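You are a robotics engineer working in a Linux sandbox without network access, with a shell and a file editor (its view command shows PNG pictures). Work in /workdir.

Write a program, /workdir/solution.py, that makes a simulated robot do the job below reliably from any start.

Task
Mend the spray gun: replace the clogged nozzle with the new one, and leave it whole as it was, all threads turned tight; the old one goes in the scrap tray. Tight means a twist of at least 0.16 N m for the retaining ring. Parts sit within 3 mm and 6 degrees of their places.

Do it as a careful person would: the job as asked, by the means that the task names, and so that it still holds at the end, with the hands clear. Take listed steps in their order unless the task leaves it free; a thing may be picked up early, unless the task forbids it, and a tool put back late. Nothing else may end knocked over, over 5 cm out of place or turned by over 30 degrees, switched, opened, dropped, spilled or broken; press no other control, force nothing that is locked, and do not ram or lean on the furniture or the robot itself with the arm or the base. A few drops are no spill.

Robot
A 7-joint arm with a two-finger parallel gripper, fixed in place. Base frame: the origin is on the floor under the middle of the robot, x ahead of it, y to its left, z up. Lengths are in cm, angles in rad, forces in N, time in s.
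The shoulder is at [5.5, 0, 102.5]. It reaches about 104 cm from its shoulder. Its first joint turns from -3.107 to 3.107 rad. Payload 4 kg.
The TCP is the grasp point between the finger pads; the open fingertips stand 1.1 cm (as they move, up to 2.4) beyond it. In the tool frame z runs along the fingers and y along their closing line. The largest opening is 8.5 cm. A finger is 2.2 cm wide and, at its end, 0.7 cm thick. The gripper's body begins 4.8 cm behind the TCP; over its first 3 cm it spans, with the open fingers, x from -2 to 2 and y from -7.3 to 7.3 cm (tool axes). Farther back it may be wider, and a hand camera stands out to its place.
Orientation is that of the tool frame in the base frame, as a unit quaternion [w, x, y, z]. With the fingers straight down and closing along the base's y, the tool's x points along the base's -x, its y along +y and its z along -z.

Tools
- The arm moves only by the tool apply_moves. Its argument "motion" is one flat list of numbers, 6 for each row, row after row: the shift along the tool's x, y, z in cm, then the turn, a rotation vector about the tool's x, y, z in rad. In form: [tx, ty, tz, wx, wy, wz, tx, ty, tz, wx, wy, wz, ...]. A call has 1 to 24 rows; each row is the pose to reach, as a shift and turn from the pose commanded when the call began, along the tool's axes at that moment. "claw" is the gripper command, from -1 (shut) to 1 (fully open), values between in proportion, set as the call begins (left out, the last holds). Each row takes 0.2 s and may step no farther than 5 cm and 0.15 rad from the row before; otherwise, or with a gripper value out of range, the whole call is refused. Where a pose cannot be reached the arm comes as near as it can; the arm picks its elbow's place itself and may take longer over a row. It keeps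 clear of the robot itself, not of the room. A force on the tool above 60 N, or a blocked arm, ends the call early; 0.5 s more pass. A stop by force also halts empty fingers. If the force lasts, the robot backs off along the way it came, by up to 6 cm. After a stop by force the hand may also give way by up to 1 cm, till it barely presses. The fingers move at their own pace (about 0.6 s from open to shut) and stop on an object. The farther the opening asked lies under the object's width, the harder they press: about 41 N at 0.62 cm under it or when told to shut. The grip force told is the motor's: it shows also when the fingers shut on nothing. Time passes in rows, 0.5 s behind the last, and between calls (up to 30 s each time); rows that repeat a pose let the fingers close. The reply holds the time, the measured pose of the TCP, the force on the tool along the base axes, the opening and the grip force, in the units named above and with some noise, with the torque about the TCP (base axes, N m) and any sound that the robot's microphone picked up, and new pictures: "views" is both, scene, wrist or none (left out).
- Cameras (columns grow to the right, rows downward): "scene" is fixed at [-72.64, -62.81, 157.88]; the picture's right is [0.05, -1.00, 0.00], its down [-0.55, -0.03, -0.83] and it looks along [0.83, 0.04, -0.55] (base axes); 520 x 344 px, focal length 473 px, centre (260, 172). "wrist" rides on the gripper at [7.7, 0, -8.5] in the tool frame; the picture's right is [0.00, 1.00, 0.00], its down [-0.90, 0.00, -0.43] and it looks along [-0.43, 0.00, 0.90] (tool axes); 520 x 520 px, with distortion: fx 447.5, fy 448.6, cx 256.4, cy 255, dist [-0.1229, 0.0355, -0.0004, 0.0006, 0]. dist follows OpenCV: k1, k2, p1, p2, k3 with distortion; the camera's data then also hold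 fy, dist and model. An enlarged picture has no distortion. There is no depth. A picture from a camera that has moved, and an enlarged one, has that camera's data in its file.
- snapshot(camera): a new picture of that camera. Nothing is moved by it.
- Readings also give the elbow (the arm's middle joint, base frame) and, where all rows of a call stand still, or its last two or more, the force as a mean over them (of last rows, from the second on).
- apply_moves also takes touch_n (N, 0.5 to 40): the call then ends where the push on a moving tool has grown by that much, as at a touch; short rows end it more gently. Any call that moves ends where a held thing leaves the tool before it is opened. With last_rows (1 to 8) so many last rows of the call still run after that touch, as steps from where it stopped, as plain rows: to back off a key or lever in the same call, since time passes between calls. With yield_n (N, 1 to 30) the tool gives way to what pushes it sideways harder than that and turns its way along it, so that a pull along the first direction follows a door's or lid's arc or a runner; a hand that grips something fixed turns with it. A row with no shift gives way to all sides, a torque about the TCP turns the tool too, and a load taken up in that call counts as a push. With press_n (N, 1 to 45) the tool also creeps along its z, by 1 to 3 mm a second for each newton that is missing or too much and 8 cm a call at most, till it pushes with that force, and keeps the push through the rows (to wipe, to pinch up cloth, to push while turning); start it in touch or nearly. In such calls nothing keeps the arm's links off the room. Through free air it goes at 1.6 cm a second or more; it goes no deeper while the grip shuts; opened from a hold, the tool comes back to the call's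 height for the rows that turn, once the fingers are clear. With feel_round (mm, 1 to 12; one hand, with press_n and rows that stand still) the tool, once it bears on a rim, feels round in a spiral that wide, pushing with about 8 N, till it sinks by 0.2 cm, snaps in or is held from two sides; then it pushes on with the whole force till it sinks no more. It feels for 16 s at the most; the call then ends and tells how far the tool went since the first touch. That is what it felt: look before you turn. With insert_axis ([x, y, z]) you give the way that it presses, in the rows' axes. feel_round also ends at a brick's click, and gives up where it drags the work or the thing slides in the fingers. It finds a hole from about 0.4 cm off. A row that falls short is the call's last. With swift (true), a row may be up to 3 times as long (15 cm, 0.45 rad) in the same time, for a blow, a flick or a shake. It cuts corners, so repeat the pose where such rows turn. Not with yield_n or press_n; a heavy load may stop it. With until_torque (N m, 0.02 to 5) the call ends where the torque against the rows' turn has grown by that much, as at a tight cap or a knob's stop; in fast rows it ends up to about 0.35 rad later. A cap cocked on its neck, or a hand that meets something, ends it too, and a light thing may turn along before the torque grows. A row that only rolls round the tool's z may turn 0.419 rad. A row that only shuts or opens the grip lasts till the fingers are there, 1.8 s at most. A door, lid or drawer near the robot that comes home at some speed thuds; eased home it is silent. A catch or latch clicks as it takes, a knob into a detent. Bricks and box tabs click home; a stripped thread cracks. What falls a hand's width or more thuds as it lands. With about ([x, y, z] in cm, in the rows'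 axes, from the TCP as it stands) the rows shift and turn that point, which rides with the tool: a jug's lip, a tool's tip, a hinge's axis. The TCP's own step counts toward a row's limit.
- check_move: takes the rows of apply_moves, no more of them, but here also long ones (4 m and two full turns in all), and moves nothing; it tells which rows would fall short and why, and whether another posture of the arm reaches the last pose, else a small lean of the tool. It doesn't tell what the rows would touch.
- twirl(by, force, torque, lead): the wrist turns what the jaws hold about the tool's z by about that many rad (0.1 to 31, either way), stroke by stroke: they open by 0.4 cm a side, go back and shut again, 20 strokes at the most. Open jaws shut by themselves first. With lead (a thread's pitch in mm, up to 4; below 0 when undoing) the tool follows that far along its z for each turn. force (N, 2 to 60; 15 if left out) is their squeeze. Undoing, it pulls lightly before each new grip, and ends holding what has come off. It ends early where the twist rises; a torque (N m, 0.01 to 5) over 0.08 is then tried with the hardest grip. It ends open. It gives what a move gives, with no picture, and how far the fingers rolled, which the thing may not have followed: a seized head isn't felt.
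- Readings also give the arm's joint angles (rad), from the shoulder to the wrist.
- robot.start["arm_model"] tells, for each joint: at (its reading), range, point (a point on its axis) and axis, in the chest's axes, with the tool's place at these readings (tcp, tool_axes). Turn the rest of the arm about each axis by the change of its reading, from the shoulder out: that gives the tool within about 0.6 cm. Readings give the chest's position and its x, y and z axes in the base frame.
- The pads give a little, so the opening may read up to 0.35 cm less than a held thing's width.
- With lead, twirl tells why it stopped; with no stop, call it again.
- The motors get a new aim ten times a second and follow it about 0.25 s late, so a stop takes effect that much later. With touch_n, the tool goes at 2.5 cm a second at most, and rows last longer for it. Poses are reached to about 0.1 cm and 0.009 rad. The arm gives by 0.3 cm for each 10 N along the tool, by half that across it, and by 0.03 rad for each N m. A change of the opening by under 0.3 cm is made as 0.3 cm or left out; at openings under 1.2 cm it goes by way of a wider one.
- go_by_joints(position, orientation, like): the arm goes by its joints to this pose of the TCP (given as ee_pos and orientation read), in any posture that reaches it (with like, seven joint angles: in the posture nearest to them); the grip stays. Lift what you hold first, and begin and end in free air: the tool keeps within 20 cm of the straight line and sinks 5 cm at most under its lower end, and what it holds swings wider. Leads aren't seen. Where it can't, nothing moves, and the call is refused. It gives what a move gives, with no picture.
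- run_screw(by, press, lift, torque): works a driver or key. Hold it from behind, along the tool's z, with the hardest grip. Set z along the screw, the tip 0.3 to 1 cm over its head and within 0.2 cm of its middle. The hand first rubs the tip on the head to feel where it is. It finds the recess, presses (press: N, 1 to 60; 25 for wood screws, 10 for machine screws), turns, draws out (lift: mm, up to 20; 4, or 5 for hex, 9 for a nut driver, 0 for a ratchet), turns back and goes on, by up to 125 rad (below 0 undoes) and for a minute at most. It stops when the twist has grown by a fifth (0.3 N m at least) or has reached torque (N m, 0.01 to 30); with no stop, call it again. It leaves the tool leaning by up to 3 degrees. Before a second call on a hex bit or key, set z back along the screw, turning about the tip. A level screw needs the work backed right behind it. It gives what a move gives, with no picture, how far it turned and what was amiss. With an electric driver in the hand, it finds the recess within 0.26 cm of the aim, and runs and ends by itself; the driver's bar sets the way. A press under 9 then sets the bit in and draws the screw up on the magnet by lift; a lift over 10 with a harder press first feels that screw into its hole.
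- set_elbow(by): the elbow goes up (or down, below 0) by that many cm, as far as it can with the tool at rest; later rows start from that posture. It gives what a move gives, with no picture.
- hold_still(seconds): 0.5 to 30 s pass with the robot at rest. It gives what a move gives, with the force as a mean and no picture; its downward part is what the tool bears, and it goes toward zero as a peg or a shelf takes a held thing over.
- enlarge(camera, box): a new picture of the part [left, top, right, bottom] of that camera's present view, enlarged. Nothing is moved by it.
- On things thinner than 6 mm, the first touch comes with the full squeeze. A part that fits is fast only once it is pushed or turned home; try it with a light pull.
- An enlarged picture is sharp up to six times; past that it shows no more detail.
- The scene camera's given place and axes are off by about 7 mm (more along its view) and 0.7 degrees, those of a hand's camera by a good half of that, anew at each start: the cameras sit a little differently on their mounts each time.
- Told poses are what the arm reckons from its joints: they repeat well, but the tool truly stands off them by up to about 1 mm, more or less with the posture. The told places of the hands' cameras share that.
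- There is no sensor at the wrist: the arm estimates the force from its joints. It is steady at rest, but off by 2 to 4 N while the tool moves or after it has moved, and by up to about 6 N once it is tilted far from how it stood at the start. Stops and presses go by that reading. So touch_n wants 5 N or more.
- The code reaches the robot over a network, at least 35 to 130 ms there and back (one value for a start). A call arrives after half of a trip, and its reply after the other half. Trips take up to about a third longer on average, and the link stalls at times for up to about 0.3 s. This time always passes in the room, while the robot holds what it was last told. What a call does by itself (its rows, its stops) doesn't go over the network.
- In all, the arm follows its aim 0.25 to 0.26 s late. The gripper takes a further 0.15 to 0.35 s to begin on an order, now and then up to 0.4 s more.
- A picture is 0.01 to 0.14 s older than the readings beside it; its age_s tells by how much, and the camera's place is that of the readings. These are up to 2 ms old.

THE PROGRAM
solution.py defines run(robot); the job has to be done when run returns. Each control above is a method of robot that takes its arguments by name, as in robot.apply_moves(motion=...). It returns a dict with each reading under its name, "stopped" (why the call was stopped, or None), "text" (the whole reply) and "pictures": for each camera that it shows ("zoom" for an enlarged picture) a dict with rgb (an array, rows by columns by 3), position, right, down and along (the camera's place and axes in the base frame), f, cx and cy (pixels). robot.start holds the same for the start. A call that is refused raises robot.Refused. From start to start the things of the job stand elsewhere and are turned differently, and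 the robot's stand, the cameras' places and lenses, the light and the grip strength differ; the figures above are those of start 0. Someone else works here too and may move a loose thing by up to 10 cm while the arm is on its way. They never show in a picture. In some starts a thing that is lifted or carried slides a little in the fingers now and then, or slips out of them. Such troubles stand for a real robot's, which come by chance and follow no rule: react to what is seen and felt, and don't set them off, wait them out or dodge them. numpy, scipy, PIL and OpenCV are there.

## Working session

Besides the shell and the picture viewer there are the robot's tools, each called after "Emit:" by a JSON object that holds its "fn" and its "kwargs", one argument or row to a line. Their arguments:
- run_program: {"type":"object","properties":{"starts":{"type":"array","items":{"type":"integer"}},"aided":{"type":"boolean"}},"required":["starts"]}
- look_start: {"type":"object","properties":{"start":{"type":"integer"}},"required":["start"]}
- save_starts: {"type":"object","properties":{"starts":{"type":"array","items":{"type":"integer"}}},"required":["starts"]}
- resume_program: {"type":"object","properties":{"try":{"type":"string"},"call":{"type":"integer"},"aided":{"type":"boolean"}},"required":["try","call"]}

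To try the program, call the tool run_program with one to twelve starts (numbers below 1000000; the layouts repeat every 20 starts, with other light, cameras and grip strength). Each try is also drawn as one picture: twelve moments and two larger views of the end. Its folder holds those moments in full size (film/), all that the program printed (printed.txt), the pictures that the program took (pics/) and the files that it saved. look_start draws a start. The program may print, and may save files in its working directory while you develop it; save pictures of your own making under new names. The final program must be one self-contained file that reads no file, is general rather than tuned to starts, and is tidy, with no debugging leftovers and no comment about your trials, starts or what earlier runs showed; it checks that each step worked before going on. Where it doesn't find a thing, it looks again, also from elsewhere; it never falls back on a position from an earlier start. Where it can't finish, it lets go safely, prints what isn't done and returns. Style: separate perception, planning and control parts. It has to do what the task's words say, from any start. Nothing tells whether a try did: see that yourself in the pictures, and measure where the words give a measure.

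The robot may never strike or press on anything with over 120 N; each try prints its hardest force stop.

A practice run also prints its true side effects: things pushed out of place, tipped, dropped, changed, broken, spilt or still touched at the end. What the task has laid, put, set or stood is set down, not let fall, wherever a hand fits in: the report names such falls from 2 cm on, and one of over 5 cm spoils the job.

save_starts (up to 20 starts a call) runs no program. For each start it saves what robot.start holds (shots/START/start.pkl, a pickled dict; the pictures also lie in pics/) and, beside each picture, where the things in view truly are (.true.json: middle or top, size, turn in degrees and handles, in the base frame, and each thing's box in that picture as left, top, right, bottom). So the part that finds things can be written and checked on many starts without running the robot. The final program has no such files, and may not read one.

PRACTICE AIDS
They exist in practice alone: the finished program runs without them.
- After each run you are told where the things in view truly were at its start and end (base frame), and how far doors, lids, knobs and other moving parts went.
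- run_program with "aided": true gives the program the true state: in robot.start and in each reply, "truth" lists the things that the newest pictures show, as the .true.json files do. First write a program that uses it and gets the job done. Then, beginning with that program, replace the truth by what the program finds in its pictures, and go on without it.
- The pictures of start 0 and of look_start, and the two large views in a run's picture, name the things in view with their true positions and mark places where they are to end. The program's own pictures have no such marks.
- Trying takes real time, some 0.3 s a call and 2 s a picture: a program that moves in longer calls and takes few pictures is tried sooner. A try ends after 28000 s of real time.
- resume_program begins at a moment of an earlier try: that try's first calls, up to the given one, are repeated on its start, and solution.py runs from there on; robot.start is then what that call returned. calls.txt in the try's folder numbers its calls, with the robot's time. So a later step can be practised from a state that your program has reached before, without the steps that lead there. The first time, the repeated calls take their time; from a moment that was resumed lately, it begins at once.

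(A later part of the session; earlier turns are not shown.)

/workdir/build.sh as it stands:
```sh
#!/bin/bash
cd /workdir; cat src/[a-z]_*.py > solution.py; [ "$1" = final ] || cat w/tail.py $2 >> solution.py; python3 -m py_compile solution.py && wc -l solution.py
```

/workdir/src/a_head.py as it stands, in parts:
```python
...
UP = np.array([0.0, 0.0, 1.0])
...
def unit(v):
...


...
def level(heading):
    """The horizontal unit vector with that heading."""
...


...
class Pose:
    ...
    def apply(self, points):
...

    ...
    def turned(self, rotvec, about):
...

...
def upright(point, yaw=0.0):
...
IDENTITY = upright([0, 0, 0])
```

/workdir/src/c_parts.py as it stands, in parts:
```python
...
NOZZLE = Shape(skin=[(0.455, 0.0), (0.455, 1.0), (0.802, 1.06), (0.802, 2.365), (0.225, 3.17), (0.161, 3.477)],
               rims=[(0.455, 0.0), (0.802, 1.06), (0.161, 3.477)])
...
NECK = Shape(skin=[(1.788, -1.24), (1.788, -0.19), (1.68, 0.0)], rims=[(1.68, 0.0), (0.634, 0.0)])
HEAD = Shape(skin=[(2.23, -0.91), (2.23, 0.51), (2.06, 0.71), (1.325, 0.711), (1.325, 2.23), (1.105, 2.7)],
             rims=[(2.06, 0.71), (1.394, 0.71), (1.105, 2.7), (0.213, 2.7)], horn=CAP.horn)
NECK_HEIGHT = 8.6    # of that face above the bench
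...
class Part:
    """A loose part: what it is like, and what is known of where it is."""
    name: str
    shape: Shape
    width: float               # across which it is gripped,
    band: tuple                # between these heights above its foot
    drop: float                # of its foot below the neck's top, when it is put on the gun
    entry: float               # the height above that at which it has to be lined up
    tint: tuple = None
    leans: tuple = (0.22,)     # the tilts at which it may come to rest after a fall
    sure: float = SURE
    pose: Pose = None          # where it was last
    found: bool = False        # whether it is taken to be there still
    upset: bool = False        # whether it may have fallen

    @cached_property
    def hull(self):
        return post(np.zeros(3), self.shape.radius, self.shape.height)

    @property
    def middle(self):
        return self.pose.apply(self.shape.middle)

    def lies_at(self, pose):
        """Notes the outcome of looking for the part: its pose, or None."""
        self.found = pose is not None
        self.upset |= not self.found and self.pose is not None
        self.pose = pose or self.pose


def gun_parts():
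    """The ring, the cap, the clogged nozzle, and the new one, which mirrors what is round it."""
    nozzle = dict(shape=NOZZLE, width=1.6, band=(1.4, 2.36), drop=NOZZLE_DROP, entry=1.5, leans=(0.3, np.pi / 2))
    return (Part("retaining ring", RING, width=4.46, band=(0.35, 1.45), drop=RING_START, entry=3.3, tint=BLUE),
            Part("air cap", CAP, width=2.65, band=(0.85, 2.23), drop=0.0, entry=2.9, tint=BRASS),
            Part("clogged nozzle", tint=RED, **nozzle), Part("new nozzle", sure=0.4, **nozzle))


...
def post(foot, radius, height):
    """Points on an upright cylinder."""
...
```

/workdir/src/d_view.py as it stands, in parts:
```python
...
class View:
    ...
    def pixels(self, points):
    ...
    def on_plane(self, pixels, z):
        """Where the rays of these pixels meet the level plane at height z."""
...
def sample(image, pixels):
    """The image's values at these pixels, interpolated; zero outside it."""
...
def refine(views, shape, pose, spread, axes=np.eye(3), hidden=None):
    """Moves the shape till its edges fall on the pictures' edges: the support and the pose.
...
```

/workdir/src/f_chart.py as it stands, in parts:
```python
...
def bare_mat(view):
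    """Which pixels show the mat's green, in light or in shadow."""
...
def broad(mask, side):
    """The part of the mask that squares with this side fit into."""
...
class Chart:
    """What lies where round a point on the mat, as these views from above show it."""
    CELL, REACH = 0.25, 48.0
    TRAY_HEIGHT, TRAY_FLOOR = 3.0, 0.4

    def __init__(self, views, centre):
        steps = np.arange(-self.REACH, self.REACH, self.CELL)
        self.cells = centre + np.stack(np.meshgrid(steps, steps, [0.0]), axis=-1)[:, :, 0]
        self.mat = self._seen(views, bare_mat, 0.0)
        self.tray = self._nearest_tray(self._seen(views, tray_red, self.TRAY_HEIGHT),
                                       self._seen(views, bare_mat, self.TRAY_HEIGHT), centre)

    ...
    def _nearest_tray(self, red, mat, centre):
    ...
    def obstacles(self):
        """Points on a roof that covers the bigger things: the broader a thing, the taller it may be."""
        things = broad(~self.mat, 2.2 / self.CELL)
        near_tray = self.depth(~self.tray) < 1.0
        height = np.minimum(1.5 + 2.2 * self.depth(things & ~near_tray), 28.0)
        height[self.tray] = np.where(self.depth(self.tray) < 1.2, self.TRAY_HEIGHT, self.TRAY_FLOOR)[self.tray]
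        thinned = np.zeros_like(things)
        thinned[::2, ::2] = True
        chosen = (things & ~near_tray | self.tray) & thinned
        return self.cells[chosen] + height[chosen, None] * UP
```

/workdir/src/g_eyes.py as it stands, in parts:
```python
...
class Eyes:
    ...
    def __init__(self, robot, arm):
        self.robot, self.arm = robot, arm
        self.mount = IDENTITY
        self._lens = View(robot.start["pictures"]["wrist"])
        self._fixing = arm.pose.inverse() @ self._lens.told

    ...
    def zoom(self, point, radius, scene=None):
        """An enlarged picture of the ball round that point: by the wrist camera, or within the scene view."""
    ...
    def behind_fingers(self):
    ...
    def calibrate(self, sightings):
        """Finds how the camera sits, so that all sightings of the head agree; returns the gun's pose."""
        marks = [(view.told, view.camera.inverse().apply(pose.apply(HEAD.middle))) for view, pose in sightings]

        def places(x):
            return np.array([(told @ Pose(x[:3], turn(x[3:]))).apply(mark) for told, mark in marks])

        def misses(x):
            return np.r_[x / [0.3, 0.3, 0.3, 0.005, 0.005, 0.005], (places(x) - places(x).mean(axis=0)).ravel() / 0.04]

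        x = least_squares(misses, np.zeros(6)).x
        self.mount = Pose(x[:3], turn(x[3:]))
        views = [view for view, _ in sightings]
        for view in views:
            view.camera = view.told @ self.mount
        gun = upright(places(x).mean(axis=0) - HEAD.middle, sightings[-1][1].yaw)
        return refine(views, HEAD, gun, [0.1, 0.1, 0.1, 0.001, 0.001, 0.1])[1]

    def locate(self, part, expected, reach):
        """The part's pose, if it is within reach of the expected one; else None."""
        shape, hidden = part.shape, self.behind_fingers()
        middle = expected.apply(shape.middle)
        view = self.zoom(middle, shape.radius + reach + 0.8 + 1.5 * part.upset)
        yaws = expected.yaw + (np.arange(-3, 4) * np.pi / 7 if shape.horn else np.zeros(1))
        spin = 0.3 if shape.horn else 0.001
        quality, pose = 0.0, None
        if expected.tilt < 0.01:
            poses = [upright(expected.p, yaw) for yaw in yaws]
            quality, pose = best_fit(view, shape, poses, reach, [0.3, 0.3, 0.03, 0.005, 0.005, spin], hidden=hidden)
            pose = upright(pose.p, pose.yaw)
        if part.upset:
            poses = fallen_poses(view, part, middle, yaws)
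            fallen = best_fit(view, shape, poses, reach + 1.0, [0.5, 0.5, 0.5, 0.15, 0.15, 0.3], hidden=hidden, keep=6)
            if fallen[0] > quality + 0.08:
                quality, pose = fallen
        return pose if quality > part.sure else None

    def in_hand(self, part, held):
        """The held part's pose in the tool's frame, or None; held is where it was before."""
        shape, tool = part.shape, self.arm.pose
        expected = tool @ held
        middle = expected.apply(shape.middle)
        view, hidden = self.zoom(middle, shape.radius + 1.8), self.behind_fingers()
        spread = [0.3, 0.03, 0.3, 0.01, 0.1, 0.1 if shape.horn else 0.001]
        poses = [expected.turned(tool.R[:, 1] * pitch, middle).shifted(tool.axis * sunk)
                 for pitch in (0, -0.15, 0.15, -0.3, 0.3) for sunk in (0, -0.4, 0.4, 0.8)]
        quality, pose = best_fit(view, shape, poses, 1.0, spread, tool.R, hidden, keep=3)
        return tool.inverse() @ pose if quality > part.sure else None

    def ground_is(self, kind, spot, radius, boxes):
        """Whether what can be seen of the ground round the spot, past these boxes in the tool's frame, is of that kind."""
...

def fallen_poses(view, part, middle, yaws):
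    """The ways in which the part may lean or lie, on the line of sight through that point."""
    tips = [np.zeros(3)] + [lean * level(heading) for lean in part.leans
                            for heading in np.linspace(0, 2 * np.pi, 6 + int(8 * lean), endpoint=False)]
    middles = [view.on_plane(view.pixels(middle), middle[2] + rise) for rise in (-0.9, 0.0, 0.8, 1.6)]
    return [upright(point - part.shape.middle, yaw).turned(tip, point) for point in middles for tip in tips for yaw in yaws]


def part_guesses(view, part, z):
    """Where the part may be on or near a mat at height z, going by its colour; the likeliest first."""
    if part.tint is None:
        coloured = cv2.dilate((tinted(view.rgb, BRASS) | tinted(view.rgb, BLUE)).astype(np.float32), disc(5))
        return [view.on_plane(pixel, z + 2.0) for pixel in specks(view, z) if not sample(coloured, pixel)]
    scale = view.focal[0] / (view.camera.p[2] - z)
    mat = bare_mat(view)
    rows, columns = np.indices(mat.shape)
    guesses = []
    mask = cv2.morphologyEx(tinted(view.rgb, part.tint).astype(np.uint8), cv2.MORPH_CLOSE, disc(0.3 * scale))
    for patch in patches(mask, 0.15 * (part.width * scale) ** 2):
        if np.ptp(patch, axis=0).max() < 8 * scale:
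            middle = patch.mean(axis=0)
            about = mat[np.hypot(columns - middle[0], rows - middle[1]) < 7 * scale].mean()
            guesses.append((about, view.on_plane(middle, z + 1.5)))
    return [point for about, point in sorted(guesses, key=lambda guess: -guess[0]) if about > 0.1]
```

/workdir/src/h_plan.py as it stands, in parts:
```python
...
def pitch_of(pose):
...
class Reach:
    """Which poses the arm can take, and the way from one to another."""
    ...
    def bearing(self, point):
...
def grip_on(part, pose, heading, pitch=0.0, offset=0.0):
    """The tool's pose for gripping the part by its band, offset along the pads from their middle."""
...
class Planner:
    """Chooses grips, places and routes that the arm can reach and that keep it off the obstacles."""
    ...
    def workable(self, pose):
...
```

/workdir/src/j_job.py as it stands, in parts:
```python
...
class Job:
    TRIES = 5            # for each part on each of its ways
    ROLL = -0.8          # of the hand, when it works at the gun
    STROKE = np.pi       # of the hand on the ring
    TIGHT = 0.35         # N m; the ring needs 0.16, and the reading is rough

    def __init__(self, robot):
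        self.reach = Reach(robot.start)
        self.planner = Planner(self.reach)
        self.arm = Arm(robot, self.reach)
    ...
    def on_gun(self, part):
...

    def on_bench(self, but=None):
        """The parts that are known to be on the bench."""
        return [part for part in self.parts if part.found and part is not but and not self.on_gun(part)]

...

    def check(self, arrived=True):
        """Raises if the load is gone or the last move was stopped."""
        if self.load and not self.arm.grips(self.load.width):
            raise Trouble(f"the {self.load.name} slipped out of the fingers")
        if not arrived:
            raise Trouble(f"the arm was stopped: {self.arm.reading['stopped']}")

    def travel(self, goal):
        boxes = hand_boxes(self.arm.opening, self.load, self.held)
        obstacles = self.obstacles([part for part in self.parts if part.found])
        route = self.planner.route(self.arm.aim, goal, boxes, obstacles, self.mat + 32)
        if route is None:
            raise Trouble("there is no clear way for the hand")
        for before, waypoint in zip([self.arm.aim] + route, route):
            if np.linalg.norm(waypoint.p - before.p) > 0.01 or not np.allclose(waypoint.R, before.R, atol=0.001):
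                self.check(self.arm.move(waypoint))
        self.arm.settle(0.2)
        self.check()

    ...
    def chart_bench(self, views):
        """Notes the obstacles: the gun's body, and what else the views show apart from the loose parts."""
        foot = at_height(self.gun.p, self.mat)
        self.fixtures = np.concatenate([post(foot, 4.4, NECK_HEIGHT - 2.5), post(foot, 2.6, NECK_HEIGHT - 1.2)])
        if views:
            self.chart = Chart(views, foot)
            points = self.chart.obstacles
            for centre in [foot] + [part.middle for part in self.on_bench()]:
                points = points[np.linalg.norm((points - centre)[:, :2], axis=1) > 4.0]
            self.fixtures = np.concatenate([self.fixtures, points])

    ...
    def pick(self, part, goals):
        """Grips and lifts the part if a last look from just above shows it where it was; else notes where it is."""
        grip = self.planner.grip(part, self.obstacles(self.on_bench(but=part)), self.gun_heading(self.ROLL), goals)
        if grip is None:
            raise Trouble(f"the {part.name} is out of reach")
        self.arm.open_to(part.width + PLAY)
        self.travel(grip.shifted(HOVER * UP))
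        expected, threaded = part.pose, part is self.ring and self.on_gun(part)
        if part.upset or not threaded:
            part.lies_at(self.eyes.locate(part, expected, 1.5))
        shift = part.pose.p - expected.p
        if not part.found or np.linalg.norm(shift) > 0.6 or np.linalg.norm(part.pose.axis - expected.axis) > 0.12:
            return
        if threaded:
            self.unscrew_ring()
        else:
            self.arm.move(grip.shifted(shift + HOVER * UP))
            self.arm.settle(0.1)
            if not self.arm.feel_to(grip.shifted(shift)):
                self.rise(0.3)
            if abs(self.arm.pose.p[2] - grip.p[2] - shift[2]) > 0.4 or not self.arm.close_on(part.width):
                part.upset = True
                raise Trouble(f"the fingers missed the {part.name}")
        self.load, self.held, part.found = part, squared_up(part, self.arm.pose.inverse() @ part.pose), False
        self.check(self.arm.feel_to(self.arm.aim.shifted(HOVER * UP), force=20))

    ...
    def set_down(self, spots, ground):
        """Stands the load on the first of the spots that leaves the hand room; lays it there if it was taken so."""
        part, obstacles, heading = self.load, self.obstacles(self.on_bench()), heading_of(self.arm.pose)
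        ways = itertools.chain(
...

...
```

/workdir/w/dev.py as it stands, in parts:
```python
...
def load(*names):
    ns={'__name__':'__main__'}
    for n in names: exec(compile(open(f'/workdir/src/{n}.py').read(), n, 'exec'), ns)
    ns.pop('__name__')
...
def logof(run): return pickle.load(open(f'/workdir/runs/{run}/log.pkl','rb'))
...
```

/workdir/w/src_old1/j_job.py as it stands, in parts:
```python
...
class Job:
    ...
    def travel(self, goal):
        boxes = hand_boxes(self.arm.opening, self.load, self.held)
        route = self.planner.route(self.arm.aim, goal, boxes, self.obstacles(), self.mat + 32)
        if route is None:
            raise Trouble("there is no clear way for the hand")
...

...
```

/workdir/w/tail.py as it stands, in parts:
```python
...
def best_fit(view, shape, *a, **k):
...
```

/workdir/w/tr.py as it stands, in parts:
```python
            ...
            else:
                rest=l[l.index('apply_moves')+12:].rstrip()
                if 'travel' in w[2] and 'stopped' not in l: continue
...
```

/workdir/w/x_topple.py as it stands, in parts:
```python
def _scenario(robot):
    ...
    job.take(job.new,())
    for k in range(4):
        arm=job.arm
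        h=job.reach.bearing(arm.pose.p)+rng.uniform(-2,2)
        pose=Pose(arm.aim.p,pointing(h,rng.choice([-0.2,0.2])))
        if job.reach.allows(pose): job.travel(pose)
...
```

```bash
cd /workdir && python3 - <<'E'
s=open('src/g_eyes.py').read()
a=s.index('    def locate('); b=s.index('    def in_hand(')
s=s[:a]+'''    def locate(self, part, expected, reach):
        """The part's pose, if it is within reach of the expected one or has fallen near there; else None."""
        shape, hidden = part.shape, self.behind_fingers()
        middle = expected.apply(shape.middle)
        view = self.zoom(middle, shape.radius + reach + 0.8 + 1.5 * part.upset)
        yaws = expected.yaw + (np.arange(-3, 4) * np.pi / 7 if shape.horn else np.zeros(1))
        spin = 0.3 if shape.horn else 0.001

        def fit(poses, sway, slip, keep):
            return best_fit(view, shape, poses, reach + part.upset, [0.3, 0.3, slip, sway, sway, max(spin, 10 * sway)],
                            hidden=hidden, keep=keep)

        def sighted(z):
            return view.on_plane(view.pixels(middle), z)

        fits = []
        if expected.tilt < 0.01:
            quality, pose = fit([upright(expected.p, yaw) for yaw in yaws], 0.005, 0.03, 2)
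            fits.append((quality, upright(pose.p, pose.yaw)))
        if part.upset and part.topples:
            quality, pose = fit(tipped(shape, sighted(self.mat + shape.radius), np.pi / 2, 36), 0.02, 0.03, 4)
            fits.append((quality + 0.35 * stands_out(view, shape, pose) - 0.1, pose))
            quality, pose = fit(tipped(shape, sighted(max(middle[2], self.mat + 1.4)), np.pi / 2, 36), 0.1, 0.4, 4)
            fits.append((quality - 0.12, pose))
        if part.upset and middle[2] > self.mat + NECK_HEIGHT / 2:
            quality, pose = fit([pose for rise in (-0.4, 0.3, 1.0, 1.7) for lean, count in ((0.0, 1), (0.22, 6))
                                 for pose in tipped(shape, sighted(middle[2] + rise), lean, count, yaws)], 0.15, 0.5, 6)
            fits.append((quality - 0.05, pose))
        quality, pose = max(fits, key=lambda found: found[0], default=(0.0, None))
        return pose if quality > part.sure else None

'''+s[b:]
a=s.index('def fallen_poses('); b=s.index('def part_guesses(')
s=s[:a]+'''def tipped(shape, middle, lean, count, yaws=(0.0,)):
    """The shape's poses with its middle there, tipped by lean in that many directions."""
    return [upright(middle - shape.middle, yaw).turned(lean * level(2 * np.pi * k / count), middle)
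            for k in range(count) for yaw in yaws]


def stands_out(view, shape, pose):
    """From 0 to 1: how clearly the view shows something along the shape's axis, with the mat on both sides."""
    spine = pose.apply(np.linspace(0.1, 0.9, 12)[:, None] * shape.height * UP)
    side = (shape.radius + 0.3) * unit(np.cross(pose.axis, view.camera.p - pose.p))
    mat = bare_mat(view).astype(np.float32)
    return (1 - sample(mat, view.pixels(spine)).mean()) * sample(mat, view.pixels([spine + side, spine - side])).mean()


'''+s[b:]
s=s.replace('''        self.mount = IDENTITY
''','''        self.mount = IDENTITY    # the correction to the wrist camera's told pose
        self.mat = None          # the mat's height
''').replace('''        return refine(views, HEAD, gun, [0.1, 0.1, 0.1, 0.001, 0.001, 0.1])[1]
''','''        gun = refine(views, HEAD, gun, [0.1, 0.1, 0.1, 0.001, 0.001, 0.1])[1]
        self.mat = gun.p[2] - NECK_HEIGHT
        return upright(gun.p, gun.yaw)
''')
open('src/g_eyes.py','w').write(s)
s=open('src/c_parts.py').read()
s=s.replace('''    leans: tuple = (0.22,)     # the tilts at which it may come to rest after a fall
''','''    topples: bool = False      # whether a fall is apt to leave it lying
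''').replace("leans=(0.3, np.pi / 2)","topples=True")
open('src/c_parts.py','w').write(s)
E
python3 w/tr.py 017_start0 78 150 | grep -v "survey\|FIT\|truth" | cut -c1-190; ./build.sh dev w/x_topple.py
```

```text
78 take/pick 2  [37.14, -50.75, 81.0] [2.0, 1.6, 1.1] -0.11 3.03 0.0
79 take/pick 11 {'touch_n': 7.0} [37.16, -50.76, 76.53] [3.3, 0.5, 2.4] -0.03 3.03 0.1
80 take/pick 1 {'claw': -0.79} [37.16, -50.76, 76.52] [4.0, 0.5, 2.1] -0.04 1.56 30.0
81 take/pick 11 {'touch_n': 20} [37.13, -50.72, 81.08] [1.4, 0.2, 0.6] -0.14 1.56 30.2
85 et_down/hold_over/in_hand/zoom
   HELD new nozzle p=[-1.94, 0.04, 1.76] axis=[1.0, 0.0, -0.008] yaw=90.0 change [-0.04, 0.1, 0.05] 0.4 0.0
86 set_down/hold_over 2  [23.17, -55.36, 81.08] [0.1, 0.4, 2.4] -0.05 1.56 30.7
87 e/park/set_down/ground_is/look
   GROUND True
88 set_down/lower 9 {'touch_n': 7.0} [23.11, -55.38, 77.49] [0.3, 2.0, 2.3] 0.03 1.56 30.4
89 set_down/lower 4 {'touch_n': 7.0} [23.12, -55.4, 76.97] [1.2, -0.3, 2.4] -0.04 1.56 30.1
90 set_down/lower 12 {'touch_n': 7.0} [23.11, -55.42, 76.48] [1.6, 1.2, 2.5] -0.1 1.56 30.5 stopped in row 12: the force on the tool changed by as much as was asked; the commanded pose now
   LOWER new nozzle -0.07
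91 set_down/release 1 {'claw': -0.29} [23.11, -55.42, 76.48] [1.6, 0.5, 1.7] -0.09 2.99 0.1
92 release/rise 5  [23.1, -55.48, 80.97] [0.4, 0.1, 1.9] 0.03 2.99 0.0
93 take/pick 1 {'claw': -0.29} [23.1, -55.46, 80.93] [0.4, 0.1, 1.9] 0.0 2.99 0.0
98 take/pick/locate/zoom
99 take/pick 1 {'claw': -0.29} [23.25, -55.46, 81.09] [1.6, 0.0, 2.0] -0.02 2.99 0.1
101 take/pick/locate/zoom
102 take/pick 2  [22.91, -55.34, 80.6] [1.1, 2.4, 1.6] 0.01 2.99 0.0
103 take/pick 11 {'touch_n': 7.0} [22.9, -55.47, 76.64] [0.1, 1.2, 2.7] -0.01 2.99 0.0 stopped in row 11: the force on the tool changed by as much as was asked; the commanded pose now 
104 pick/rise 2  [22.9, -55.43, 77.0] [0.4, 0.1, 2.7] -0.02 2.99 0.1
105 carry/back_off 1 {'claw': 0.2} [22.91, -55.45, 76.96] [0.8, 1.0, 2.7] -0.04 5.13 0.1
106 carry/back_off 11 {'touch_n': 20} [22.9, -55.51, 81.46] [1.0, 1.5, 0.7] -0.01 5.13 0.2
114 take/pick 1 {'claw': -0.29} [18.1, -69.09, 102.03] [0.3, -0.8, 0.5] -0.03 3.03 0.1
116 take/pick/locate/zoom
117 take/pick 1 {'claw': -0.29} [22.9, -55.34, 80.62] [-0.8, 0.8, 0.4] -0.06 3.03 0.0
119 take/pick/locate/zoom
120 take/pick 1 {'claw': -0.29} [23.14, -55.48, 81.05] [0.5, 0.8, 0.9] -0.13 3.03 0.1
125 take/pick/locate/zoom
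126 take/pick 1 {'claw': -0.29} [23.73, -55.85, 82.11] [0.4, -0.9, 3.1] -0.05 3.03 0.1
131 take/pick/locate/zoom
132 take/pick 1 {'claw': -0.29} [23.09, -55.46, 81.14] [0.7, 0.9, 1.1] -0.11 3.03 0.1
134 take/pick/locate/zoom
135 take/pick 1 {'claw': -0.29} [22.87, -55.27, 80.67] [1.2, 0.4, 1.2] -0.08 3.03 0.1
137 take/pick/locate/zoom
138 take/pick 2  [23.22, -55.51, 81.24] [1.1, 0.6, 2.9] 0.0 3.03 0.0
139 take/pick 11 {'touch_n': 7.0} [23.31, -55.59, 76.89] [0.1, 0.1, 3.0] -0.06 3.03 0.1
140 take/pick 1 {'claw': -0.79} [23.26, -55.56, 76.92] [0.8, 1.6, 4.0] 0.02 1.56 41.2
141 take/pick 11 {'touch_n': 20} [23.28, -55.54, 81.28] [0.8, -1.6, 0.1] -0.23 1.56 40.7
143 et_down/hold_over/in_hand/zoom
   HELD new nozzle p=[1.81, 0.01, 2.01] axis=[-1.0, -0.0, 0.015] yaw=-90.1 change [-0.03, 0.02, 0.12] 3.5 -0.1
144 set_down/hold_over 2  [27.3, -51.46, 81.43] [0.8, 0.5, 1.0] -0.06 1.56 40.6
145 e/park/set_down/ground_is/look
   GROUND True
146 set_down/lower 9 {'touch_n': 7.0} [27.33, -51.42, 77.87] [-0.3, 1.2, 0.8] -0.05 1.56 40.6
147 set_down/lower 4 {'touch_n': 7.0} [27.35, -51.45, 77.24] [1.7, 0.7, 1.7] 0.01 1.56 40.3
148 set_down/lower 12 {'touch_n': 7.0} [27.36, -51.4, 76.93] [1.2, 0.0, 2.4] 0.07 1.56 41.2 stopped in row 10: the force on the tool changed by as much as was asked; the commanded pose now 
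   LOWER new nozzle 0.1
149 set_down/release 1 {'claw': -0.29} [27.36, -51.4, 76.93] [1.4, -0.5, 1.7] 0.05 3.03 0.1
150 release/rise 5  [27.3, -51.46, 81.41] [1.3, -0.3, 0.3] -0.02 3.03 0.1
1543 solution.py
```

Emit:
{"fn": "run_program", "kwargs": {
  "starts": [3,0],
  "aided": true
}}

```text
start 3: the program ran to its end; ended at 735 s after 480 calls; force stops 0; side effects: gn nozzle is still touched; picture: runs/018_start3/film.png
truly, at the start (base frame, cm): new nozzle middle [26.1, -33.0, 75.7], turned 165.0 degrees; air cap middle [30.4, -40.3, 84.4], turned -135.0 degrees; retaining ring middle [30.4, -40.3, 82.5], turned -135.0 degrees; scrap tray top [17.7, -53.0, 74.4], turned -135.0 degrees; scrap tray middle [17.7, -53.0, 75.5], turned -135.0 degrees; leaflet middle [39.3, -61.9, 87.3], turned -129.0 degrees
truly, at the end (base frame, cm): new nozzle middle [24.4, -33.5, 79.2], turned -120.0 degrees; air cap middle [30.4, -40.3, 84.4], turned -135.0 degrees; retaining ring middle [30.4, -40.3, 82.5], turned -135.0 degrees; scrap tray middle [17.7, -53.0, 75.5], turned -135.0 degrees; leaflet middle [39.3, -61.9, 87.3], turned -129.0 degrees
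0 ok 27 [ 0.01  0.01 -1.  ]
1 ok 26 [-0.    0.02 -1.  ]
Mishap: the new nozzle could not be taken.
Mishap: the new nozzle could not be taken.
Mishap: the new nozzle slipped out of the fingers.
Mishap: the new nozzle slipped out of the fingers.
Mishap: the new nozzle could not be taken.
2 failed the new nozzle could not be brought to its place

start 0: the program ran to its end; ended at 694 s after 456 calls; force stops 0; side effects: none; picture: runs/018_start0/film.png
truly, at the start (base frame, cm): new nozzle middle [39.1, -49.7, 75.7], turned 118.0 degrees; air cap middle [30.4, -61.5, 84.4], turned -135.0 degrees; retaining ring middle [30.4, -61.5, 82.5], turned -135.0 degrees; scrap tray top [17.7, -74.2, 74.4], turned -135.0 degrees
truly, at the end (base frame, cm): new nozzle middle [23.7, -55.9, 74.8], turned -120.0 degrees; air cap middle [30.5, -61.5, 84.4], turned -138.0 degrees; retaining ring middle [30.4, -61.5, 82.5], turned -135.0 degrees; scrap tray top [17.7, -74.2, 74.4], turned -135.0 degrees; scrap tray middle [17.7, -74.2, 75.5], turned -135.0 degrees; leaflet middle [37.4, -80.5, 87.3], turned -135.0 degrees; masking cap middle [50.8, -31.2, 76.6], turned -135.0 degrees; medium masking plug middle [57.9, -36.8, 76.1], turned -135.0 degrees; large masking plug middle [63.3, -38.5, 76.1], turned -135.0 degrees; medium masking plug middle [61.6, -33.2, 76.1], turned -135.0 degrees
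0 ok 29 [-0.    0.01 -1.  ]
1 ok 29 [-0.  0. -1.]
2 ok 28 [-0.01  0.01 -1.  ]
Mishap: the new nozzle could not be taken.
Mishap: the new nozzle could not be taken.
Mishap: the new nozzle slipped out of the fingers.
Mishap: the new nozzle could not be taken.
Mishap: the fingers missed the new nozzle.
3 failed the new nozzle could not be brought to its place
```

```bash
cd /workdir && for r in 018_start3 018_start0; do awk '/^[0-9]/{n=$1} /HELD|####|LOWER|GROUND F/{print n,$1,$4,$5,$6,$7,$8,$9,$NF} /held thing left/{print n,"DROP"} /truth air cap/{if($7!=y)print n,$0;y=$7}' runs/$r/trace.txt | cut -c1-100 | tail -32 | tr '\n' ';'; echo; echo; done; cd w; python3 - <<'E'
from dev import *
globals().update(load('a_head','b_shape','c_parts','d_view','e_spot','f_chart','g_eyes','h_plan'))
start=logof('018_start3')[0][2]; reach=Reach(start); pl=Planner(reach); part=gun_parts()[3]
print(reach.shoulder,reach.upper_arm,reach.forearm,reach.hand)
for c in ([24.4,-33.5,74.8],[23.7,-55.9,74.8],[35,-60,74.8]):
  c=np.array(c); 
  for name,(half,pitch,off) in (('above',(np.pi,.87,-.7)),('below',(0,-.7,.65))):
    row=''
    for d in range(0,360,15):
        top=reach.bearing(c)+np.radians(d)
        pose=upright(c-NOZZLE.middle).turned(np.pi/2*level(top+np.pi/2),c)
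        g=grip_on(part,pose,top+half,pitch,off); row+='#' if pl.workable(g) else '.'
    print(c,name,row,round(pitch_of(g),2))
E
```

```text
167 HELD p=[1.89, 0.01, 1.83] axis=[-1.0, 0.001, 0.004] 0.0;172 LOWER -0.07      -0.07;190 HELD p=[1.89, 0.05, 1.75] axis=[-1.0, 0.0, 0.009] 0.0;195 LOWER 0.02      0.02;206 HELD p=[1.8, 0.05, 1.82] axis=[-1.0, 0.0, 0.01] 0.0;211 LOWER -0.0      -0.0;222 HELD p=[1.87, 0.03, 1.84] axis=[-1.0, 0.001, 0.003] 0.0;227 LOWER -0.06      -0.06;238 HELD p=[1.89, 0.03, 1.77] axis=[-1.0, -0.0, 0.007] -0.0;243 LOWER 0.03      0.03;254 HELD p=[1.93, 0.02, 1.78] axis=[-1.0, 0.001, 0.008] 0.0;259 LOWER -0.03      -0.03;270 HELD p=[1.85, 0.01, 1.76] axis=[-1.0, 0.001, 0.003] 0.0;275 LOWER 0.03      0.03;293 HELD p=[1.97, 0.05, 1.82] axis=[-1.0, 0.0, 0.008] 0.0;298 LOWER 0.02      0.02;309 HELD p=[1.89, 0.03, 1.72] axis=[-1.0, -0.0, 0.003] -0.0;314 LOWER -0.01      -0.01;323 DROP;348 HELD p=[-1.94, -0.03, 1.91] axis=[1.0, 0.0, -0.002] 0.0;353 LOWER -0.06      -0.06;364 DROP;397 HELD p=[1.93, 0.04, 1.7] axis=[-1.0, 0.0, 0.004] 0.0;402 LOWER 0.03      0.03;413 HELD p=[1.83, 0.03, 1.73] axis=[-1.0, 0.0, 0.003] 0.0;419 LOWER 0.03      0.03;430 HELD p=[1.93, 0.03, 1.75] axis=[-1.0, 0.001, 0.007] 0.0;435 LOWER -0.0      -0.0;446 HELD p=[1.95, 0.05, 1.8] axis=[-1.0, 0.0, 0.008] 0.0;454 LOWER 0.02      0.02;465 HELD p=[1.92, 0.03, 1.76] axis=[-1.0, 0.001, 0.001] 0.0;470 LOWER -0.03      -0.03;

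181 HELD p=[1.86, -0.04, 1.77] axis=[-1.0, -0.0, -0.001] -0.0;186 LOWER 0.0      0.0;197 HELD p=[1.86, -0.01, 1.79] axis=[-1.0, -0.0, -0.006] 0.0;202 LOWER 0.03      0.03;220 HELD p=[1.64, -0.05, 1.78] axis=[-1.0, -0.0, 0.003] -0.0;225 LOWER 0.2      0.2;231         truth air cap [30.5, -61.5, 84.4] -137.0 0;237 HELD p=[1.7, -0.03, 2.01] axis=[-1.0, -0.0, -0.01] 0.0;242 LOWER 0.04      0.04;254 HELD p=[1.76, -0.04, 2.05] axis=[-1.0, -0.001, -0.007] 0.0;260 LOWER -0.0      -0.0;271 HELD p=[1.76, -0.03, 2.02] axis=[-1.0, -0.0, -0.009] 0.0;276 LOWER 0.04      0.04;287 HELD p=[1.74, -0.01, 2.03] axis=[-1.0, -0.0, -0.006] 0.0;292 LOWER 0.12      0.12;304 HELD p=[1.74, -0.03, 2.01] axis=[-1.0, 0.0, -0.011] 0.0;309 LOWER 0.1      0.1;327 HELD p=[1.63, -0.0, 2.48] axis=[-1.0, -0.001, -0.026] 0.1;329 HELD p=[1.67, -0.02, 2.44] axis=[-1.0, -0.002, -0.026] 0.1;332 DROP;353 HELD p=[1.9, -0.03, 1.85] axis=[-1.0, -0.0, 0.001] -0.0;358 LOWER -0.0      -0.0;370 HELD p=[1.89, -0.04, 1.84] axis=[-1.0, -0.0, 0.002] -0.0;375 LOWER 0.01      0.01;386 HELD p=[1.88, -0.02, 1.72] axis=[-1.0, -0.0, -0.003] 0.0;391 LOWER 0.06      0.06;402 HELD p=[1.82, 0.01, 1.78] axis=[-1.0, 0.0, -0.002] 0.0;408 LOWER 0.04      0.04;419 HELD p=[1.8, -0.04, 1.75] axis=[-1.0, -0.0, 0.007] -0.0;424 LOWER 0.01      0.01;442 HELD p=[1.69, -0.04, 1.79] axis=[-1.0, 0.0, 0.004] 0.0;448 LOWER 0.08      0.08;

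[  6.    -0.01 102.48] 42.076746547232 31.446533990250817 30.950021001608388
[ 24.4 -33.5  74.8] above ...#######.....#######.. 0.87
[ 24.4 -33.5  74.8] below ##########.....######### -0.7
[ 23.7 -55.9  74.8] above .....###############.... 0.87
[ 23.7 -55.9  74.8] below ....######.....######... -0.7
[ 35.  -60.   74.8] above ......#############..... 0.87
[ 35.  -60.   74.8] below ......####.....####..... -0.7
```

```bash
cd /workdir && cat > w/ed.py <<'E'
def sub(path, old, new):
    path='/workdir/src/'+path+'.py'
    s=open(path).read(); assert s.count(old)==1,(path,old,s.count(old)); open(path,'w').write(s.replace(old,new))
def between(path, a, b, new):
    path='/workdir/src/'+path+'.py'
    s=open(path).read(); i=s.index(a); j=s.index(b,i) if b else len(s); open(path,'w').write(s[:i]+new+s[j:])
E
cd w && python3 - <<'E'
from ed import *
between('j_job','    def on_bench(','    def check(','''    def on_bench(self):
        """The parts that are known to be on the bench."""
        return [part for part in self.parts if part.found and not self.on_gun(part)]

    def obstacles(self, wanted=None):
        """Points on all that is in the hand's way; if the wanted part is on the gun, the gun's head is not."""
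        if wanted and self.on_gun(wanted):
            parts, fixed = self.on_bench(), [self.fixtures]
        else:
            parts = [part for part in self.parts if part.found and part is not wanted]
            fixed = [self.fixtures, post(self.gun.p - 1.2 * UP, NECK.radius, 1.2)]
        return np.concatenate(fixed + [part.pose.apply(part.hull) for part in parts])

''')
sub('j_job','''        obstacles = self.obstacles([part for part in self.parts if part.found])
        route = self.planner.route(self.arm.aim, goal, boxes, obstacles, self.mat + 32)
''','''        route = self.planner.route(self.arm.aim, goal, boxes, self.obstacles(), self.mat + 32)
''')
sub('j_job','self.obstacles(self.on_bench(but=part))','self.obstacles(wanted=part)')
sub('j_job','self.obstacles(self.on_bench())','self.obstacles()')
sub('j_job','''            self.chart = Chart(views, foot)
''','''            across = level(self.gun.yaw + np.pi / 2)
            self.chart = Chart(views, foot, across * np.sign(across @ (self.reach.shoulder - foot)))
''')
sub('f_chart','''    """What lies where round a point on the mat, as these views from above show it."""''',
'''    """What lies where round a point on the mat, as these views from above show it; front points to the robot's side."""''')
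sub('f_chart','''    def __init__(self, views, centre):''','''    def __init__(self, views, centre, front):''')
sub('f_chart','''        self.tray = self._nearest_tray(''','''        forward = (self.cells - centre) @ front
        abreast = self.mat & (abs((self.cells - centre) @ np.cross(front, UP)) < 15)
        self.bench = forward < (np.percentile(forward[abreast], 99) if abreast.any() else np.inf)
        self.tray = self._nearest_tray(''')
sub('f_chart','''broad(~self.mat, 2.2 / self.CELL)''','''broad(~self.mat & self.bench, 2.2 / self.CELL)''')
E
cd .. && sed -i 's/for k in range(4)/for k in range(5)/; s/rng.choice(\[-0.2,0.2\])/rng.choice([-0.35,0.35])/' w/x_topple.py && sed -i 's/TRIES = 5 /TRIES = 5 /' src/j_job.py && echo "Job.TRIES=2" >> w/x_topple.py && ./build.sh dev w/x_topple.py
```

```text
1553 solution.py
```

Emit:
{"fn": "run_program", "kwargs": {
  "starts": [3,0],
  "aided": true
}}

```text
start 3: the program ran to its end; ended at 57 s after 36 calls; force stops 0; side effects: none; picture: runs/019_start3/film.png
truly, at the start (base frame, cm): new nozzle middle [26.1, -33.0, 75.7], turned 165.0 degrees; air cap middle [30.4, -40.3, 84.4], turned -135.0 degrees; retaining ring middle [30.4, -40.3, 82.5], turned -135.0 degrees; scrap tray top [17.7, -53.0, 74.4], turned -135.0 degrees; scrap tray middle [17.7, -53.0, 75.5], turned -135.0 degrees; leaflet middle [39.3, -61.9, 87.3], turned -129.0 degrees
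truly, at the end (base frame, cm): new nozzle middle [27.7, -31.0, 74.8], turned 141.0 degrees; air cap middle [30.4, -40.3, 84.4], turned -135.0 degrees; retaining ring middle [30.4, -40.3, 82.5], turned -135.0 degrees; scrap tray middle [17.7, -53.0, 75.5], turned -135.0 degrees; leaflet middle [39.3, -61.9, 87.3], turned -129.0 degrees
Traceback (most recent call last):
  File "solution.py", line 1522, in run
    try: _run(_Logged(robot))
         ~~~~^^^^^^^^^^^^^^^^
  File "solution.py", line 1541, in _scenario
    if job.reach.allows(pose): job.travel(pose)
                               ~~~~~~~~~~^^^^^^
  File "solution.py", line 1097, in travel
    self.check(self.arm.move(waypoint))
    ~~~~~~~~~~^^^^^^^^^^^^^^^^^^^^^^^^^
  File "solution.py", line 1086, in check
    raise Trouble(f"the {self.load.name} slipped out of the fingers")
<run_path>.Trouble: the new nozzle slipped out of the fingers

start 0: the program ran to its end; ended at 569 s after 361 calls; force stops 0; side effects: gn nozzle is still touched; picture: runs/019_start0/film.png
truly, at the start (base frame, cm): new nozzle middle [39.1, -49.7, 75.7], turned 118.0 degrees; air cap middle [30.4, -61.5, 84.4], turned -135.0 degrees; retaining ring middle [30.4, -61.5, 82.5], turned -135.0 degrees; scrap tray top [17.7, -74.2, 74.4], turned -135.0 degrees
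truly, at the end (base frame, cm): new nozzle middle [23.5, -54.5, 79.3], turned -10.0 degrees; air cap middle [30.4, -61.5, 84.4], turned -135.0 degrees; retaining ring middle [30.4, -61.5, 82.5], turned -135.0 degrees; scrap tray top [17.7, -74.2, 74.4], turned -135.0 degrees; scrap tray middle [17.7, -74.2, 75.5], turned -135.0 degrees; leaflet middle [37.4, -80.5, 87.3], turned -135.0 degrees; masking cap middle [50.8, -31.2, 76.6], turned -135.0 degrees; medium masking plug middle [57.9, -36.8, 76.1], turned -135.0 degrees; medium masking plug middle [61.6, -33.2, 76.1], turned -135.0 degrees
Mishap: the new nozzle slipped out of the fingers.
0 ok 168 [ 0.35 -0.02 -0.94]
Mishap: the new nozzle could not be taken.
Mishap: the new nozzle could not be taken.
1 failed the new nozzle could not be brought to its place
```

```bash
cd /workdir && python3 w/tr.py 019_start3 32 36 | cut -c1-200; cat > w/ev.sh <<'E'
awk '/^[0-9]/{n=$1} /HELD/{print n,"H",$4,$5,$6,$7,$8,$9} /####|GROUND F/{print n,$0} /LOWER/{print n,"L",$NF} /held thing left/{print n,"DROP"} /out of reach|blocked|short/{print n,"REACH"} /truth new nozzle/{s=$4 $5 $6 $8; if(s!=y && $6+0<76)print n,"T",s;y=s}' runs/$1/trace.txt | tr '\n' ';'; echo
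E
bash w/ev.sh 019_start0
```

```text
32 take/pick 2  [26.4, -32.41, 82.39] [-0.1, 0.3, 1.7] -0.05 2.99 0.1
33 take/pick 11 {'touch_n': 7.0} [26.3, -32.36, 77.88] [1.2, 0.1, 1.7] 0.01 2.99 0.0
34 take/pick 1 {'claw': -0.79} [26.35, -32.38, 77.9] [0.6, -0.2, 0.7] -0.04 1.55 39.6
35 take/pick 11 {'touch_n': 20} [26.39, -32.38, 82.4] [-1.0, 0.6, -0.5] -0.19 1.55 40.3
36 travel 12  [26.4, -32.39, 83.05] [-0.1, 0.7, 0.8] -0.05 0.83 0.0 stopped in row 4: the held thing left the tool; the commanded pose is now the measured one [('stopped in row 4',
1 T [39.1,-49.7,75.7]0;39 #### DROPPED 0;44 T [39.4,-48.6,74.8]90;64 H p=[-1.55, 0.07, 2.55] axis=[0.955, -0.001, -0.297];69 L -0.0;77 T [23.4,-55.5,74.8]90;81 DROP;86 T [23.4,-55.4,74.8]90;92 REACH;93 REACH;94 REACH;95 REACH;96 REACH;97 REACH;102 REACH;113 H p=[0.67, -0.03, 3.36] axis=[-0.67, 0.001, -0.742];118 L 0.04;124 REACH;125 REACH;126 REACH;127 REACH;128 REACH;129 T [27.3,-51.7,75.7]0;131 REACH;132 REACH;133 REACH;134 REACH;138 H p=[0.49, 0.19, 3.8] axis=[0.354, -0.018, -0.935];144 #### DROPPED 1;149 T [29.0,-52.2,74.8]90;168 H p=[-2.22, 0.08, 1.5] axis=[0.953, -0.013, 0.302];175 L -0.08;180 T [23.4,-54.5,74.8]90;186 H p=[-2.13, 0.07, 1.46] axis=[0.954, -0.004, 0.298];194 L 0.02;199 T [23.3,-54.5,74.8]90;205 H p=[-2.12, 0.08, 1.47] axis=[0.953, -0.006, 0.304];210 L -0.05;215 T [23.4,-54.6,74.8]90;221 H p=[-2.06, 0.07, 1.42] axis=[0.954, -0.005, 0.301];226 L 0.08;231 T [23.4,-54.6,74.8]90;237 H p=[-2.15, 0.05, 1.39] axis=[0.952, -0.008, 0.307];243 L -0.01;248 T [23.4,-54.5,74.8]90;261 H p=[-2.15, 0.07, 1.45] axis=[0.952, -0.007, 0.305];266 L -0.08;271 T [23.4,-54.6,74.8]90;278 H p=[-2.05, 0.06, 1.45] axis=[0.951, -0.004, 0.311];283 L -0.07;288 T [23.4,-54.5,74.8]90;294 H p=[-2.17, 0.07, 1.47] axis=[0.951, -0.007, 0.308];299 L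 -0.07;304 T [23.4,-54.6,74.8]90;311 H p=[-2.15, 0.07, 1.47] axis=[0.954, -0.013, 0.298];316 L -0.02;321 T [23.3,-54.6,74.8]90;327 H p=[-2.05, 0.06, 1.42] axis=[0.954, -0.004, 0.301];336 L 0.0;341 T [23.5,-54.6,74.8]90;347 H p=[-2.07, 0.08, 1.4] axis=[0.952, -0.006, 0.307];352 L -0.03;357 T [23.4,-54.5,74.8]90;
```

```bash
cd /workdir && grep -E "^(8[89]|9[0-9]|10[0-9]|12[2-9]|13[0-7]) " runs/019_start0/trace.txt | cut -c1-420 | sed 's/apply_moves//; s/carry\/take\///' | awk 'NR<=7 || NR>=21 && NR<=27'; cd w; python3 - <<'E'
from dev import *
n=-1
for nm,kw,rep in logof('019_start0'):
    if nm!='fit':
        n+=1
        if n in (78,80,81,91,92,97,103,104,105,110,111,112,118,121,123,124,128,131,134,136) and 'joint angles' in rep: print(n,kw['tag'][-18:],rep['joint angles'],rep['elbow'],rep['ee_pos'])
E
```

```text
88 t= carry/survey/look snapshot  {'camera': 'wrist'} None None 0 None None  [('taken', '')]
89 t=151.6 carry/survey/overlook/travel  6  [18.12, -69.07, 102.04] [0.8, 1.6, 1.3] 0.03 8.47 0.0  
90 t= carry/survey/look snapshot  {'camera': 'wrist'} None None 0 None None  [('taken', '')]
91 t=153.6 pick  1 {'claw': -0.29} [18.12, -69.08, 102.03] [0.8, 2.1, 1.5] -0.02 3.03 0.1  
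92 t=157.3 pick/travel  20  [19.94, -63.31, 94.1] [3.2, 2.2, 2.0] -0.09 3.03 0.1  [('out of reach, approached as far as the arm can', 'row 11 (row 11: joint 7 at its end (1 is at the shoulder); short by 0.4 cm and 0.07 rad)')]
93 t=158.0 pick/travel  7  [20.06, -63.2, 93.98] [2.2, 2.2, 2.7] -0.02 3.03 0.0  [('out of reach, approached as far as the arm can', 'row 1 (row 1: joint 7 at its end (1 is at the shoulder); short by 0.9 cm and 0.105 rad)')]
94 t=158.8 pick/travel  17  [20.05, -63.2, 93.97] [2.2, 2.1, 2.7] -0.01 3.03 0.1  [('out of reach, approached as far as the arm can', 'row 1 (row 1: joint 7 at its end (1 is at the shoulder); short by 0.9 cm and 0.105 rad)')]
108 t=186.5 pick  11 {'touch_n': 20} [22.16, -54.72, 81.1] [-1.2, 1.2, 1.2] 0.0 1.56 37.4  
109 t=187.7 park/set_down/hold_over/travel  2  [22.19, -54.75, 83.07] [-0.8, -0.4, 0.4] 0.03 1.56 37.2  
122 t=207.7 pick/travel  2  [28.37, -50.15, 83.47] [1.4, 1.8, 3.3] 0.1 3.03 0.1  
123 t=212.3 pick/travel  20  [27.96, -50.75, 82.86] [0.7, 0.1, 3.0] -0.02 3.03 0.0  
124 t=215.3 pick/travel  13  [27.64, -50.98, 82.53] [0.3, 1.9, 2.8] 0.0 3.03 0.1  [('out of reach, approached as far as the arm can', 'row 11 (row 11: joint 7 at its end (1 is at the shoulder); short by 0.1 cm and 0.122 rad)')]
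125 t=216.1 pick/travel  4  [27.62, -51.0, 82.53] [1.1, 0.8, 2.8] -0.13 3.03 0.0  [('out of reach, approached as far as the arm can', 'row 1 (row 1: joint 7 at its end (1 is at the shoulder); short by 0.0 cm and 0.07 rad)')]
126 t=217.0 pick/travel  4  [27.75, -50.92, 82.47] [1.1, 1.2, 0.5] -0.17 3.03 0.1  [('out of reach, approached as far as the arm can', 'row 1 (row 1: joint 7 at its end (1 is at the shoulder); short by 0.1 cm and 0.07 rad)')]
78 carry/take/pick [-1.923, 0.899, -0.374, 1.906, 1.587, -0.51, -0.476] [-5.89, -30.61, 128.9] [22.22, -54.84, 81.06]
80 carry/take/pick [-1.915, 1.005, -0.361, 1.892, 1.463, -0.511, -0.295] [-6.52, -33.11, 125.2] [22.3, -54.89, 76.61]
81 carry/take/pick [-1.918, 0.958, -0.365, 1.901, 1.513, -0.511, -0.37] [-6.19, -32.0, 126.89] [22.2, -54.88, 78.58]
91 carry/take/pick [-1.23, 0.799, 0.724, 0.96, 2.257, -1.304, -2.059] [15.51, -28.9, 131.5] [18.12, -69.08, 102.03]
92 y/take/pick/travel [-0.812, 1.363, 1.997, 1.124, 1.56, -1.822, -3.063] [33.41, -30.9, 110.6] [19.94, -63.31, 94.1]
97 y/take/pick/travel [-0.808, 1.365, 1.995, 1.127, 1.56, -1.822, -3.061] [33.5, -30.91, 110.49] [20.05, -63.2, 93.98]
103 y/take/pick/travel [-1.079, 1.084, 0.953, 1.922, 1.255, -1.506, -0.665] [23.0, -33.4, 121.7] [22.19, -54.93, 81.17]
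105 carry/take/pick [-1.079, 1.084, 0.953, 1.927, 1.255, -1.506, -0.66] [23.0, -33.4, 121.7] [22.15, -54.74, 81.06]
110 n/hold_over/travel [-0.232, 1.276, 1.464, 1.564, 2.22, -1.087, -0.78] [45.1, -10.41, 114.1] [27.69, -50.79, 83.36]
111 n/hold_over/travel [-0.063, 1.354, 1.489, 1.71, 2.208, -0.86, -0.693] [47.1, -3.69, 110.9] [28.58, -50.06, 83.49]
112 n/hold_over/travel [-0.068, 1.388, 1.459, 1.712, 2.182, -0.834, -0.703] [47.3, -3.9, 109.49] [28.57, -50.13, 81.41]
118 ark/set_down/lower [-0.066, 1.471, 1.403, 1.714, 2.128, -0.773, -0.74] [47.79, -3.8, 105.99] [28.46, -50.15, 76.99]
121 carry/take/pick [-0.058, 1.401, 1.464, 1.717, 2.19, -0.822, -0.721] [47.39, -3.51, 109.01] [28.42, -50.14, 81.5]
123 y/take/pick/travel [-0.604, 1.293, 1.506, 1.265, 1.946, -1.682, -2.295] [38.8, -23.99, 113.39] [27.96, -50.75, 82.86]
124 y/take/pick/travel [-0.438, 1.52, 1.881, 1.592, 1.614, -1.702, -3.061] [43.5, -19.1, 104.01] [27.64, -50.98, 82.53]
128 y/take/pick/travel [-0.438, 1.555, 1.927, 1.599, 1.581, -1.747, -3.063] [43.49, -19.1, 102.6] [27.89, -50.68, 82.44]
131 carry/take/pick [-0.431, 1.52, 1.88, 1.599, 1.614, -1.696, -3.061] [43.59, -18.79, 104.01] [27.76, -50.82, 82.45]
134 carry/take/pick [-0.431, 1.56, 1.93, 1.604, 1.581, -1.74, -3.067] [43.68, -18.8, 102.28] [27.9, -50.68, 82.39]
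136 carry/take/pick [-0.403, 1.597, 1.831, 1.639, 1.55, -1.641, -3.067] [44.11, -17.81, 100.79] [28.02, -50.39, 77.88]
```

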